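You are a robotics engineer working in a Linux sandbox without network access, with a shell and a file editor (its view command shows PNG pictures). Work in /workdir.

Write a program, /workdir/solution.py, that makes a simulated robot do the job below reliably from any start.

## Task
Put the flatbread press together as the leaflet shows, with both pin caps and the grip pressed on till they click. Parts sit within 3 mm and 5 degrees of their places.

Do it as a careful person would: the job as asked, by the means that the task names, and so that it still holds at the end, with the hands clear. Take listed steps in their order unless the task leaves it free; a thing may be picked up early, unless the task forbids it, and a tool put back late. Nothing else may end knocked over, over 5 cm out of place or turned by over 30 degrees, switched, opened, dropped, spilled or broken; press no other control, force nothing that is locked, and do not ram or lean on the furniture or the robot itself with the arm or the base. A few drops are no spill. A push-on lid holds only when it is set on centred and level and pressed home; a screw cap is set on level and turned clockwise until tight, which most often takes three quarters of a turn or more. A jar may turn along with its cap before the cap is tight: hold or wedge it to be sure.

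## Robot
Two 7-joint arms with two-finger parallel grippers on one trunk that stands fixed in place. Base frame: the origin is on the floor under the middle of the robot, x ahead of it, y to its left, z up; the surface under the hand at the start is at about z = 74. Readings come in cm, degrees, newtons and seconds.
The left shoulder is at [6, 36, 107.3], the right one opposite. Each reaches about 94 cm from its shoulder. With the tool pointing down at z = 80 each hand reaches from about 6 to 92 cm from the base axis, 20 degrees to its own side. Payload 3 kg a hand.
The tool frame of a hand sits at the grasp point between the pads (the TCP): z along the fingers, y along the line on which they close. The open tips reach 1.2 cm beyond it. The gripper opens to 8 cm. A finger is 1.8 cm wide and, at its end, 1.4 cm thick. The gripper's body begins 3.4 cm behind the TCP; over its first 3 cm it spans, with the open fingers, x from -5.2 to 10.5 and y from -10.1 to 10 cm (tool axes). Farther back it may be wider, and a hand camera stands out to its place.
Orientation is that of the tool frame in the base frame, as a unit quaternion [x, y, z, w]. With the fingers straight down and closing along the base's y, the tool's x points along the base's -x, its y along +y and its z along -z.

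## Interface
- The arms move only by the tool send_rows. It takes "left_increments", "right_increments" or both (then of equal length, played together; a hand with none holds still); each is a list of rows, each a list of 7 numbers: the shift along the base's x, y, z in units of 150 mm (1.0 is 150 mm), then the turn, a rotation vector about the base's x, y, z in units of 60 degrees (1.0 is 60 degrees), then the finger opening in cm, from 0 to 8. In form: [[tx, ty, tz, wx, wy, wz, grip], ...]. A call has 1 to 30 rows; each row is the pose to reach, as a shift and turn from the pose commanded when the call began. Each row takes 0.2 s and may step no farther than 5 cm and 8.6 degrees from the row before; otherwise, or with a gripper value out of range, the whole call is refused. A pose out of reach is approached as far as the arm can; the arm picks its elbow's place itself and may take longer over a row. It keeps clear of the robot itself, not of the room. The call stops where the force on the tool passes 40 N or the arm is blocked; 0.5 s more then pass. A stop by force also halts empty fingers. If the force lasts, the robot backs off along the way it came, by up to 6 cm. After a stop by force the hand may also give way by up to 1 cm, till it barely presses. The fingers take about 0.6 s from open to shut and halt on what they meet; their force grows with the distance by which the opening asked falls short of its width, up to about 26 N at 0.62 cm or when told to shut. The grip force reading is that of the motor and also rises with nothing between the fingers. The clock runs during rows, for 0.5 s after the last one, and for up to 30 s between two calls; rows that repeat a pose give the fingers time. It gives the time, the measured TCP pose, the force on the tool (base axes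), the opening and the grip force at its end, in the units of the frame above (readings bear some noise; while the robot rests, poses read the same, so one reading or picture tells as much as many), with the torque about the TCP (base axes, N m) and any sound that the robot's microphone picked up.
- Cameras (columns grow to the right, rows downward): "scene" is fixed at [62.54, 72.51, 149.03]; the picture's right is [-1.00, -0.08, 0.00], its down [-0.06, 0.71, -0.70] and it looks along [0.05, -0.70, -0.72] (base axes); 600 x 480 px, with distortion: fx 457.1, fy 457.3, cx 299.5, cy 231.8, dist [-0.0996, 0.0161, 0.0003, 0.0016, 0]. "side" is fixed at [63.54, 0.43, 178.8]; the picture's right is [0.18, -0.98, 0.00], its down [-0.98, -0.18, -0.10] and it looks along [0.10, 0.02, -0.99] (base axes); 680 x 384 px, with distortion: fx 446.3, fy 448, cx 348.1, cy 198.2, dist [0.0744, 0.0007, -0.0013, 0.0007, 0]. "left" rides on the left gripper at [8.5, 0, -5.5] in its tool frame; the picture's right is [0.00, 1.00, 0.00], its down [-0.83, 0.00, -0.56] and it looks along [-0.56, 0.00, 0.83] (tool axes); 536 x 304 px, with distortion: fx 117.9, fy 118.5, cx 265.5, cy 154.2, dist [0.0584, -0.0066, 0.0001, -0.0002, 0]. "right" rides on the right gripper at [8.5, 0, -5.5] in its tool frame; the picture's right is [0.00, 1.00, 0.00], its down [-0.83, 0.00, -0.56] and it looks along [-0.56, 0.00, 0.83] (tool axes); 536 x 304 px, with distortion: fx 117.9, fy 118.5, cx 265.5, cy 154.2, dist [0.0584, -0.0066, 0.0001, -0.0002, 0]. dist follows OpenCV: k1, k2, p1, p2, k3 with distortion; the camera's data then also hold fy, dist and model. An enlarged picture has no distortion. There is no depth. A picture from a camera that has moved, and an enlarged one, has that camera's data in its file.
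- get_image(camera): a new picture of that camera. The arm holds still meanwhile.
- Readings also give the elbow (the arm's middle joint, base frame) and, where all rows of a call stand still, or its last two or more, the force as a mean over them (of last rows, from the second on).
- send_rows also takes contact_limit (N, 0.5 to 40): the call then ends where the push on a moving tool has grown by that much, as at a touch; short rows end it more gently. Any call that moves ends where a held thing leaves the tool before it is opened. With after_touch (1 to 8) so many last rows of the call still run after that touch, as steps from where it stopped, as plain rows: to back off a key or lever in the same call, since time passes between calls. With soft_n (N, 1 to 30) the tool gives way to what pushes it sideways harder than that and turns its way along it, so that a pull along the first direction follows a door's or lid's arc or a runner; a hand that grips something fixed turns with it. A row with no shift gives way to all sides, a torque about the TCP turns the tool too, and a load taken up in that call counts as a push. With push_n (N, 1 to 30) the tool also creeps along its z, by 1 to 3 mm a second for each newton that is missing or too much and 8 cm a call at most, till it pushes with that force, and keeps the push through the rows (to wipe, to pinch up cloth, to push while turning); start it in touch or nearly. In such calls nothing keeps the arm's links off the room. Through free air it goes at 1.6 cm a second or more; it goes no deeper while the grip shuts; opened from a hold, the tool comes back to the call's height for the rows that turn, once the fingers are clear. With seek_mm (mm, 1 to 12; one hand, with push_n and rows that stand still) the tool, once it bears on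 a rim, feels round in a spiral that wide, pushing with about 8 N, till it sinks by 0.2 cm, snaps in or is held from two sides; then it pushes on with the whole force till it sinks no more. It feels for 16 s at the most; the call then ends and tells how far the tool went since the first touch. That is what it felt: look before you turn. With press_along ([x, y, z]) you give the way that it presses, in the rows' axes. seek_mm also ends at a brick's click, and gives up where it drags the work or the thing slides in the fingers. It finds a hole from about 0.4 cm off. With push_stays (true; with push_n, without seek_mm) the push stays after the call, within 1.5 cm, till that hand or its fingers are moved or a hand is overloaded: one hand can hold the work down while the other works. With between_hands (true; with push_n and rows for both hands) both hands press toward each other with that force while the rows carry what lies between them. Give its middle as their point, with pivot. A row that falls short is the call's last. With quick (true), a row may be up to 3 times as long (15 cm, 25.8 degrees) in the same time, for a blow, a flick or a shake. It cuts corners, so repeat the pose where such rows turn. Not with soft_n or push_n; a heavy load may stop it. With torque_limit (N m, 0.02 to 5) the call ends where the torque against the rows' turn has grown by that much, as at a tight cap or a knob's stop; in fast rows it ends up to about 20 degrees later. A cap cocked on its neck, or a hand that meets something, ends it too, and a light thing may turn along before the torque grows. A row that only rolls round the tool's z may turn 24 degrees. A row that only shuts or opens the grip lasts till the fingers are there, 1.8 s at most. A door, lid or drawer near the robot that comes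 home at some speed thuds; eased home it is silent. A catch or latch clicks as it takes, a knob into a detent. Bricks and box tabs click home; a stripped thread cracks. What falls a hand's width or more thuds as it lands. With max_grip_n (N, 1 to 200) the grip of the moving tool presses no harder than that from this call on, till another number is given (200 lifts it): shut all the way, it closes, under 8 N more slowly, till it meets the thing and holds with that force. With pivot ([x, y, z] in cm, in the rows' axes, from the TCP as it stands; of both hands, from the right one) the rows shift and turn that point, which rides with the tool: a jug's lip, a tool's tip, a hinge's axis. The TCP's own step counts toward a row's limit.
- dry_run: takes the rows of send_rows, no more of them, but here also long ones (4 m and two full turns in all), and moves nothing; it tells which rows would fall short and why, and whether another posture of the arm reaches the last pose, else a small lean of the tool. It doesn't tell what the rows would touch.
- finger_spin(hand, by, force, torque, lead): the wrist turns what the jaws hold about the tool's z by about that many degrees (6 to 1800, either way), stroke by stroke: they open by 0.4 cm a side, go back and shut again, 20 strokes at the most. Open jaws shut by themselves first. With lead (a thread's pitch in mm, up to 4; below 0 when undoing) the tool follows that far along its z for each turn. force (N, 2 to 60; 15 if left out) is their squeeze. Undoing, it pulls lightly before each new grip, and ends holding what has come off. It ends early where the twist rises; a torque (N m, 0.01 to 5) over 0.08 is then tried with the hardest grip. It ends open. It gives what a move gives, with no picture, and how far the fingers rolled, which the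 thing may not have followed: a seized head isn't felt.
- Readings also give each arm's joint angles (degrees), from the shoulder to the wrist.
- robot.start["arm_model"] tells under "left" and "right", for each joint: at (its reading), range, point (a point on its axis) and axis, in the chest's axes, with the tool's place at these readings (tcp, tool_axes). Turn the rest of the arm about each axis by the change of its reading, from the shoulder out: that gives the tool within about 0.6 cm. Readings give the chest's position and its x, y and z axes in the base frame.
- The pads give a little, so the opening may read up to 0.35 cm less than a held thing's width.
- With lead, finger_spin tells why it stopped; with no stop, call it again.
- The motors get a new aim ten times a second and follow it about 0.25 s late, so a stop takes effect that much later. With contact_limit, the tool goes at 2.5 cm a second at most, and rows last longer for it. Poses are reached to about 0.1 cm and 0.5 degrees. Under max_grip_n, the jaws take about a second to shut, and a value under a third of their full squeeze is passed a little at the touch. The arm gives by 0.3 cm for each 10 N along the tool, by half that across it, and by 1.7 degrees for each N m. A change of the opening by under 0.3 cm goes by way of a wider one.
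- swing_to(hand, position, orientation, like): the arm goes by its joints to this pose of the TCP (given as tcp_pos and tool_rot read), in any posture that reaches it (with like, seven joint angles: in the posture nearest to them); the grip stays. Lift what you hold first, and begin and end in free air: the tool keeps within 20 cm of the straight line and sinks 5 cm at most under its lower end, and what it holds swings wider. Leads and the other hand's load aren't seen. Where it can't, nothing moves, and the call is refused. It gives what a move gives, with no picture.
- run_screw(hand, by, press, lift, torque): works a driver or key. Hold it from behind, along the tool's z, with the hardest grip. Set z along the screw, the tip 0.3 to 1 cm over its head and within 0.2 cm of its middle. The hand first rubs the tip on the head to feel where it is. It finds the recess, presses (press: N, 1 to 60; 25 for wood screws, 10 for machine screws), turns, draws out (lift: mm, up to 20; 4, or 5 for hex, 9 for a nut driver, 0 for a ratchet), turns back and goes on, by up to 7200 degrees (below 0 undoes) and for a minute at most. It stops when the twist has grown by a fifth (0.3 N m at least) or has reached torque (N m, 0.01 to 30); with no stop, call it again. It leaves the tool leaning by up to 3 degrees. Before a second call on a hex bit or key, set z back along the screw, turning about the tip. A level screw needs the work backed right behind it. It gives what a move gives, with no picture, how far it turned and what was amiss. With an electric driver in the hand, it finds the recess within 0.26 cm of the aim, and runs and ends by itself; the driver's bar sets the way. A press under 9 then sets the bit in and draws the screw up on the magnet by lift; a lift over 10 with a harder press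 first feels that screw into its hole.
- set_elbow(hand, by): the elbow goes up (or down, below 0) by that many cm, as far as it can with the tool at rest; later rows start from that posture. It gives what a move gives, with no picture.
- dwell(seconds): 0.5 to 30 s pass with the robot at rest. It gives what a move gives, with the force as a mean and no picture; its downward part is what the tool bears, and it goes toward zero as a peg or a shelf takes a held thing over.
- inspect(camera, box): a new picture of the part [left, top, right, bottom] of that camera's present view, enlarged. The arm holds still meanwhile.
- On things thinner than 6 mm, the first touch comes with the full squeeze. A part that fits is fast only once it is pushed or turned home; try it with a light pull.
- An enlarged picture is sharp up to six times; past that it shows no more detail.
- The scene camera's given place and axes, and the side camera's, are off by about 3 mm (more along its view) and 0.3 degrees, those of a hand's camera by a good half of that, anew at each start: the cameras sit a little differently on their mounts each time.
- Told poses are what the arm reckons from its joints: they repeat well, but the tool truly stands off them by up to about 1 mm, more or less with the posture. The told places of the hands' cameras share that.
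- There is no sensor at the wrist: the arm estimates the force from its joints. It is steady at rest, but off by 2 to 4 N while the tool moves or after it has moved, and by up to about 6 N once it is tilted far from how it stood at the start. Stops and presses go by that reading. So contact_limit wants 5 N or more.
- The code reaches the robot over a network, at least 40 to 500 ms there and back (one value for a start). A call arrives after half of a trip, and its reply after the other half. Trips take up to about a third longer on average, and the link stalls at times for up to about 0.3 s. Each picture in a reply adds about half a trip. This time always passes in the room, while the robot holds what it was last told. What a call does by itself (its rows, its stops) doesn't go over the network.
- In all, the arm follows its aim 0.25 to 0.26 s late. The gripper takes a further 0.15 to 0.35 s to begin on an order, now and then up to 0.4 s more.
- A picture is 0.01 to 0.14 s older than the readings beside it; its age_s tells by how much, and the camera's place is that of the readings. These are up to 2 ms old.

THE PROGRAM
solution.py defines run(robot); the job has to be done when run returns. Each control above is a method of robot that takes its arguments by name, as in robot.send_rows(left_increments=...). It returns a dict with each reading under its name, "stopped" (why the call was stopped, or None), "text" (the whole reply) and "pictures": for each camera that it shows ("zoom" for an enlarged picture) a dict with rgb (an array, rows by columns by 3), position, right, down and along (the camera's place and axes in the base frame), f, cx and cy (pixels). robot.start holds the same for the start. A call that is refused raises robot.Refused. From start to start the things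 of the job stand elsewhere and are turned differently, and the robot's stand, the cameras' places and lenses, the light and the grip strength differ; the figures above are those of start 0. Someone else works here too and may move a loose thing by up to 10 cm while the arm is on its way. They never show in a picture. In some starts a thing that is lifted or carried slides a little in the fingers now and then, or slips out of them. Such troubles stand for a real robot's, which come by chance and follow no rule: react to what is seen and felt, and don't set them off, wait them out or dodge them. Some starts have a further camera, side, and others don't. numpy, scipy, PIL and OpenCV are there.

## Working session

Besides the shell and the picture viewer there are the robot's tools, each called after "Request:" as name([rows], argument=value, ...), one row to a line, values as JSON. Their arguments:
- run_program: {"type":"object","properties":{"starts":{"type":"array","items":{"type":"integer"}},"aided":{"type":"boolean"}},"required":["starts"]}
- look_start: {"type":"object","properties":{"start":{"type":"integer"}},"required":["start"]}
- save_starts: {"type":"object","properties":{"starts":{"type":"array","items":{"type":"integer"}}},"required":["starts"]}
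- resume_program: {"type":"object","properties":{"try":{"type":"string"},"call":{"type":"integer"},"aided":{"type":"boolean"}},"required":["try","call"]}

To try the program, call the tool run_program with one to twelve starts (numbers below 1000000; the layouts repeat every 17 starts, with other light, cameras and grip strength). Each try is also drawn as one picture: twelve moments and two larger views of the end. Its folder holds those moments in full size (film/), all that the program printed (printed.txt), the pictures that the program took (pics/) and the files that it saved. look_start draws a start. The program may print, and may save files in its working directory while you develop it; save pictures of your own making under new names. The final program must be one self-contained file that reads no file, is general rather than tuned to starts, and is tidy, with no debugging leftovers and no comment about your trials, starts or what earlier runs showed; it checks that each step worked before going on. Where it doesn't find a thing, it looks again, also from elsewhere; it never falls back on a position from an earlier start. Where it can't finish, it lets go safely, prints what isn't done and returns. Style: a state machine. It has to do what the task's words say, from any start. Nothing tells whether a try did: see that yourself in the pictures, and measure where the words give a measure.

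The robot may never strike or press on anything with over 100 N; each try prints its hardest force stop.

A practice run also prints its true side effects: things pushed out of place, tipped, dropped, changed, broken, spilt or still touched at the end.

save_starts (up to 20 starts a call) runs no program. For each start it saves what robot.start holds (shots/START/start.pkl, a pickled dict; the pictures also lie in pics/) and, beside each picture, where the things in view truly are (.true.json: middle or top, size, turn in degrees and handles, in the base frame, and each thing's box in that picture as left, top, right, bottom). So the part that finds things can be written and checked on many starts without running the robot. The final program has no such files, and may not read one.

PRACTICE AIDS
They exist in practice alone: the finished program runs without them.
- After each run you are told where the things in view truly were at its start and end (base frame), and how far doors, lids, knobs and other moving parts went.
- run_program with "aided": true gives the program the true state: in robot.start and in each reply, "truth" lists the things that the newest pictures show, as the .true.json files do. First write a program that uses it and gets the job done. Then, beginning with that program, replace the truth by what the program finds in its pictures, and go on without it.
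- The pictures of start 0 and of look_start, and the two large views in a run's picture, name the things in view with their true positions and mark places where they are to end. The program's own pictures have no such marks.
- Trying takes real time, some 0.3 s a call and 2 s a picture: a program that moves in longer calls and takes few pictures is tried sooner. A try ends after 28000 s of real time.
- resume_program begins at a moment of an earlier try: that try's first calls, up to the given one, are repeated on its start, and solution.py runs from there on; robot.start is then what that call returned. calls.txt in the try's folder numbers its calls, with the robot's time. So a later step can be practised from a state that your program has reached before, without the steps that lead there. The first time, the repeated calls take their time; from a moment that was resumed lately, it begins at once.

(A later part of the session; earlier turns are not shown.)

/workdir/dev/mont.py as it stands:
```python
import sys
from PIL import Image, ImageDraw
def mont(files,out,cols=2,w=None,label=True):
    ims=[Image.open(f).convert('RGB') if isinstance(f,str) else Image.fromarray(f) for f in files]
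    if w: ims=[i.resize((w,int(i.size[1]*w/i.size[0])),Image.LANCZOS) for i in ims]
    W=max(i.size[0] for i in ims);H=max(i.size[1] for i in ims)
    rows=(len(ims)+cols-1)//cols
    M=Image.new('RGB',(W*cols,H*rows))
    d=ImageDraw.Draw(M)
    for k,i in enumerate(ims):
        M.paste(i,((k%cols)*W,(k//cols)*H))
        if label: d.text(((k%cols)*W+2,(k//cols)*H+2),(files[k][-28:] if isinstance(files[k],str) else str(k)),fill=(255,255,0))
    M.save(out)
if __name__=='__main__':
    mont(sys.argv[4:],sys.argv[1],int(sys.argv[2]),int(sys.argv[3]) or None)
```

```bash
cd /workdir; cp solution.py dev/exp2.py; d=$(ls -d runs/* | tail -1); grep -vE '^ (left|right)' $d/printed.txt | sed 's/  */ /g; s/stopped in row.*as was asked.*/TOUCH/' | cut -c1-190 | head -62;  python3 dev/mont.py /tmp/m.png 3 400 $d/pics/*zoom.png
```

```text
grasp left [66.79 28.11 76.7 ] err [-0.01 -0.02 0.06] [-0.1 -0.3 -0. ] F [-0.5, 0.1, 1.5] gap 1.39 40.0 
 TRUTH [([67.4, 27.0, 76.0], -138.0, 0)]
place left [72.6 3.55 78.4 ] err [ 0. 0.19 -0.01] [ 0. -0.1 0. ] F [1.7, -0.1, 0.9] gap 0.0 30.8 
grasp right [ 68.53 -32.62 77. ] err [-0.02 0.05 -0.02] [ 0.1 0.1 -0. ] F [-1.8, -0.6, 0.7] gap 1.86 40.0 
ins right [82.4 0.3 77.6] err [ 0.01 -0.34 -0.07] [0.1 0.1 0. ] F [-0.6, -2.8, -0.1] gap 1.86 40.6 TOUCH
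 TRUTH [([82.4, 3.1, 77.5], -180.0, 90), ([60.8, -30.1, 77.0], -16.0, 90)]
grasp left [84.03 23.97 77.19] err [0. 0.17 0.05] [0.1 0. 0.4] F [-1.2, -1.2, 2.1] gap 2.11 40.1 
 TRUTH [([84.1, 23.9, 84.6], -180.0, 90), ([83.9, 30.9, 84.6], 168.0, 90)]
back right [82.34 -1.47 77.85] err [ 0.09 -0.63 0.13] [-0.2 -0.3 -0. ] F [-1.4, -1.8, 0.2] gap 0.0 30.5 TOUCH
pre left [82.26 9.45 78.17] err [0.4 0.56 1.79] [-0.4 -0.6 0.5] F [-3.2, 6.1, 25.3] gap 2.2 39.5 
 TRUTH [([82.8, 10.1, 79.7], 134.0, 107), ([81.7, 23.7, 75.0], -140.0, 87)]
cap1.4 left [82.26 8.65 78.17] err [0.56 1.41 1.94] [-0.4 -0.8 0.5] F [-0.7, 1.5, 5.8] gap 2.15 40.8 TOUCH
cap1.0 left [82.26 8.25 78.17] err [0.6 1.64 1.97] [-0.4 -0.6 0. ] F [-0.6, -0.8, 2.4] gap 2.15 39.6 TOUCH
cap0.7 left [82.26 7.95 78.17] err [0.57 2.02 1.95] [-0.1 -0.4 0.3] F [0.4, -0.9, 2.0] gap 2.15 39.9 TOUCH
cap0.5 left [82.26 7.75 78.17] err [0.52 2.08 1.94] [-0. -0.2 0.3] F [0.5, 0.0, 3.1] gap 2.15 40.3 TOUCH
sq [82.76, 9.84, 80.11] [0.7, -0.8, 4.3] [82.3, -2.52, 78.01] [-1.3, -1.0, -1.2] 
sq [82.76, 9.86, 80.1] [0.9, 1.5, 4.3] [82.34, -2.5, 78.03] [-1.8, -3.0, -1.0] 
sq [82.77, 9.85, 80.11] [-0.4, 2.8, 4.9] [82.38, -2.5, 77.96] [-2.2, -4.6, -1.7] 
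sq [82.8, 9.79, 80.11] [-0.4, 4.3, 5.1] [82.39, -2.49, 77.99] [-2.5, -4.9, -1.7] 
sq [82.82, 9.71, 80.16] [-0.3, 4.6, 5.4] [82.36, -2.48, 78.03] [-2.7, -6.1, -2.2] 
sq [82.83, 9.71, 80.16] [-1.6, 5.9, 7.0] [82.43, -2.45, 78.0] [-4.0, -7.3, -2.3] 
sq [82.83, 9.7, 80.17] [-1.4, 8.0, 6.8] [82.43, -2.43, 78.0] [-5.2, -9.1, -2.5] 
sq [82.84, 9.69, 80.19] [-1.7, 10.4, 7.4] [82.43, -2.4, 78.0] [-4.5, -8.7, -2.7] 
sq [82.85, 9.69, 80.19] [-1.6, 10.4, 7.1] [82.42, -2.36, 78.01] [-3.7, -10.1, -3.1] 
sq [82.86, 9.68, 80.21] [-1.7, 12.8, 7.0] [82.42, -2.33, 78.02] [-3.2, -9.4, -3.1] 
sq [82.88, 9.69, 80.22] [-3.7, 14.6, 7.8] [82.41, -2.28, 78.02] [-3.4, -10.5, -3.5] 
sq [82.88, 9.68, 80.24] [-2.4, 15.6, 7.4] [82.42, -2.24, 78.02] [-3.1, -11.8, -3.6] 
 TRUTH [([83.0, 9.8, 79.9], 136.0, 107), ([81.8, 23.7, 75.0], -140.0, 87)]
 TRUTH [([82.4, 3.3, 77.6], 176.0, 91), ([60.8, -30.1, 77.0], -16.0, 90)]
ease [82.88, 9.69, 80.25] [-0.6, 11.2, 7.7] [82.43, -2.2, 78.03] [-4.0, -5.6, -1.8] 
pull left [82.78 9.53 80.11] err [0.07 0.19 0.11] [-0.3 -0.2 0.1] F [-0.2, 0.8, 5.3] gap 2.15 40.6 
 TRUTH [([72.0, 3.5, 77.8], -90.0, 0)]
 TRUTH [([82.1, 14.8, 77.4], 46.0, 161), ([81.8, 23.7, 75.0], -140.0, 87)]
 TRUTH [([82.4, 3.3, 77.5], -180.0, 90), ([60.8, -30.1, 77.0], -16.0, 90)]
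grasp right [ 67.19 -17.36 77.6 ] err [-0.09 -0.48 0.03] [ 0. -0.1 -0.1] F [-2.0, 1.2, 5.5] gap 1.57 39.9 
 TRUTH [([69.1, -17.1, 77.0], -84.0, 90)]
place right [69.6 3.55 80.8 ] err [ 0. -0.2 -0.01] [-0.1 0. -0.1] F [-1.0, 0.5, 0.6] gap 0.0 31.2 
 TRUTH [([69.1, -17.1, 77.0], -84.0, 90)]
grasp right [ 61.06 -33.28 77. ] err [-0.02 -0.2 0.01] [-0. -0. 0.2] F [-1.1, 1.0, -0.6] gap 1.86 39.9 
ins right [61.6 0.3 80.6] err [ 0.01 -0.38 0.05] [-0. 0.2 0. ] F [-2.5, -5.3, 1.5] gap 1.87 39.5 
 TRUTH [([82.4, 3.3, 77.5], -180.0, 90), ([61.6, 3.4, 80.5], -4.0, 90)]
grasp left [83.95 30.96 77.09] err [-0.13 0.17 -0.26] [ 0.3 0.2 -0.1] F [0.3, -0.2, 0.5] gap 0.0 28.2 
 TRUTH [([82.1, 14.8, 77.4], 46.0, 161), ([81.8, 23.7, 75.0], -140.0, 87)]
back right [61.6 -1.47 80.86] err [ 0.06 -0.63 0.02] [-0. 0.3 -0. ] F [-2.5, -1.1, 0.3] gap 0.0 30.8 TOUCH
pre left [61.6 9.44 81.09] err [-0.12 0.14 -0.16] [ 0. 0.2 -0.1] F [-1.0, 0.7, 0.3] gap 0.0 28.5 
 TRUTH [([82.1, 14.8, 77.4], 46.0, 161), ([81.8, 23.7, 75.0], -140.0, 87)]
cap1.4 left [61.6 8.64 81.09] err [-0.07 0.2 -0.19] [ 0. 0.4 -0.1] F [0.4, 0.9, 0.1] gap 0.0 28.2 
cap1.0 left [61.6 8.24 81.09] err [-0.04 0.23 -0.17] [0. 0.4 0. ] F [0.4, 3.3, 0.2] gap 0.0 28.9 
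cap0.7 left [61.6 7.94 81.09] err [-0.06 0.39 -0.19] [0.1 0.3 0.2] F [-0.3, 6.6, 0.8] gap 0.0 27.9 
cap0.5 left [61.6 7.74 81.09] err [-0.01 0.49 -0.21] [0.1 0.3 0.2] F [-1.0, 8.5, 1.2] gap 0.0 28.7 
sq [61.54, 8.2, 80.87] [-0.7, 9.9, 1.0] [61.71, -2.48, 80.87] [-3.8, -7.9, 3.3] 
sq [61.57, 8.18, 80.86] [-1.4, 12.1, 1.9] [61.7, -2.49, 80.87] [-3.2, -8.9, 2.5] 
sq [61.59, 8.16, 80.82] [-1.4, 13.2, 1.8] [61.73, -2.53, 80.9] [-3.4, -10.0, 3.2] 
sq [61.57, 8.14, 80.79] [-1.3, 14.9, 1.5] [61.75, -2.53, 80.89] [-4.2, -12.4, 3.8] 
sq [61.59, 8.13, 80.79] [-1.3, 16.8, 1.4] [61.74, -2.53, 80.9] [-3.8, -13.4, 2.7] 
sq [61.56, 8.11, 80.78] [-1.0, 17.6, 1.7] [61.76, -2.55, 80.91] [-3.9, -14.0, 2.6] 
sq [61.58, 8.08, 80.8] [-1.7, 19.9, 2.5] [61.77, -2.56, 80.89] [-5.8, -17.1, 4.5] 
sq [61.59, 8.06, 80.8] [-1.7, 22.5, 2.7] [61.77, -2.57, 80.91] [-5.2, -18.7, 3.0] 
sq [61.61, 8.05, 80.78] [-3.0, 24.3, 2.9] [61.78, -2.54, 80.86] [-7.0, -21.7, 4.0] 
sq [61.6, 8.04, 80.77] [-2.5, 25.3, 3.2] [61.79, -2.55, 80.85] [-6.9, -21.7, 4.0] 
sq [61.63, 8.02, 80.75] [-3.1, 26.9, 3.5] [61.78, -2.56, 80.87] [-6.8, -23.6, 2.2] 
sq [61.63, 8.0, 80.72] [-3.1, 29.3, 3.3] [61.8, -2.57, 80.87] [-8.1, -26.5, 2.6] 
```

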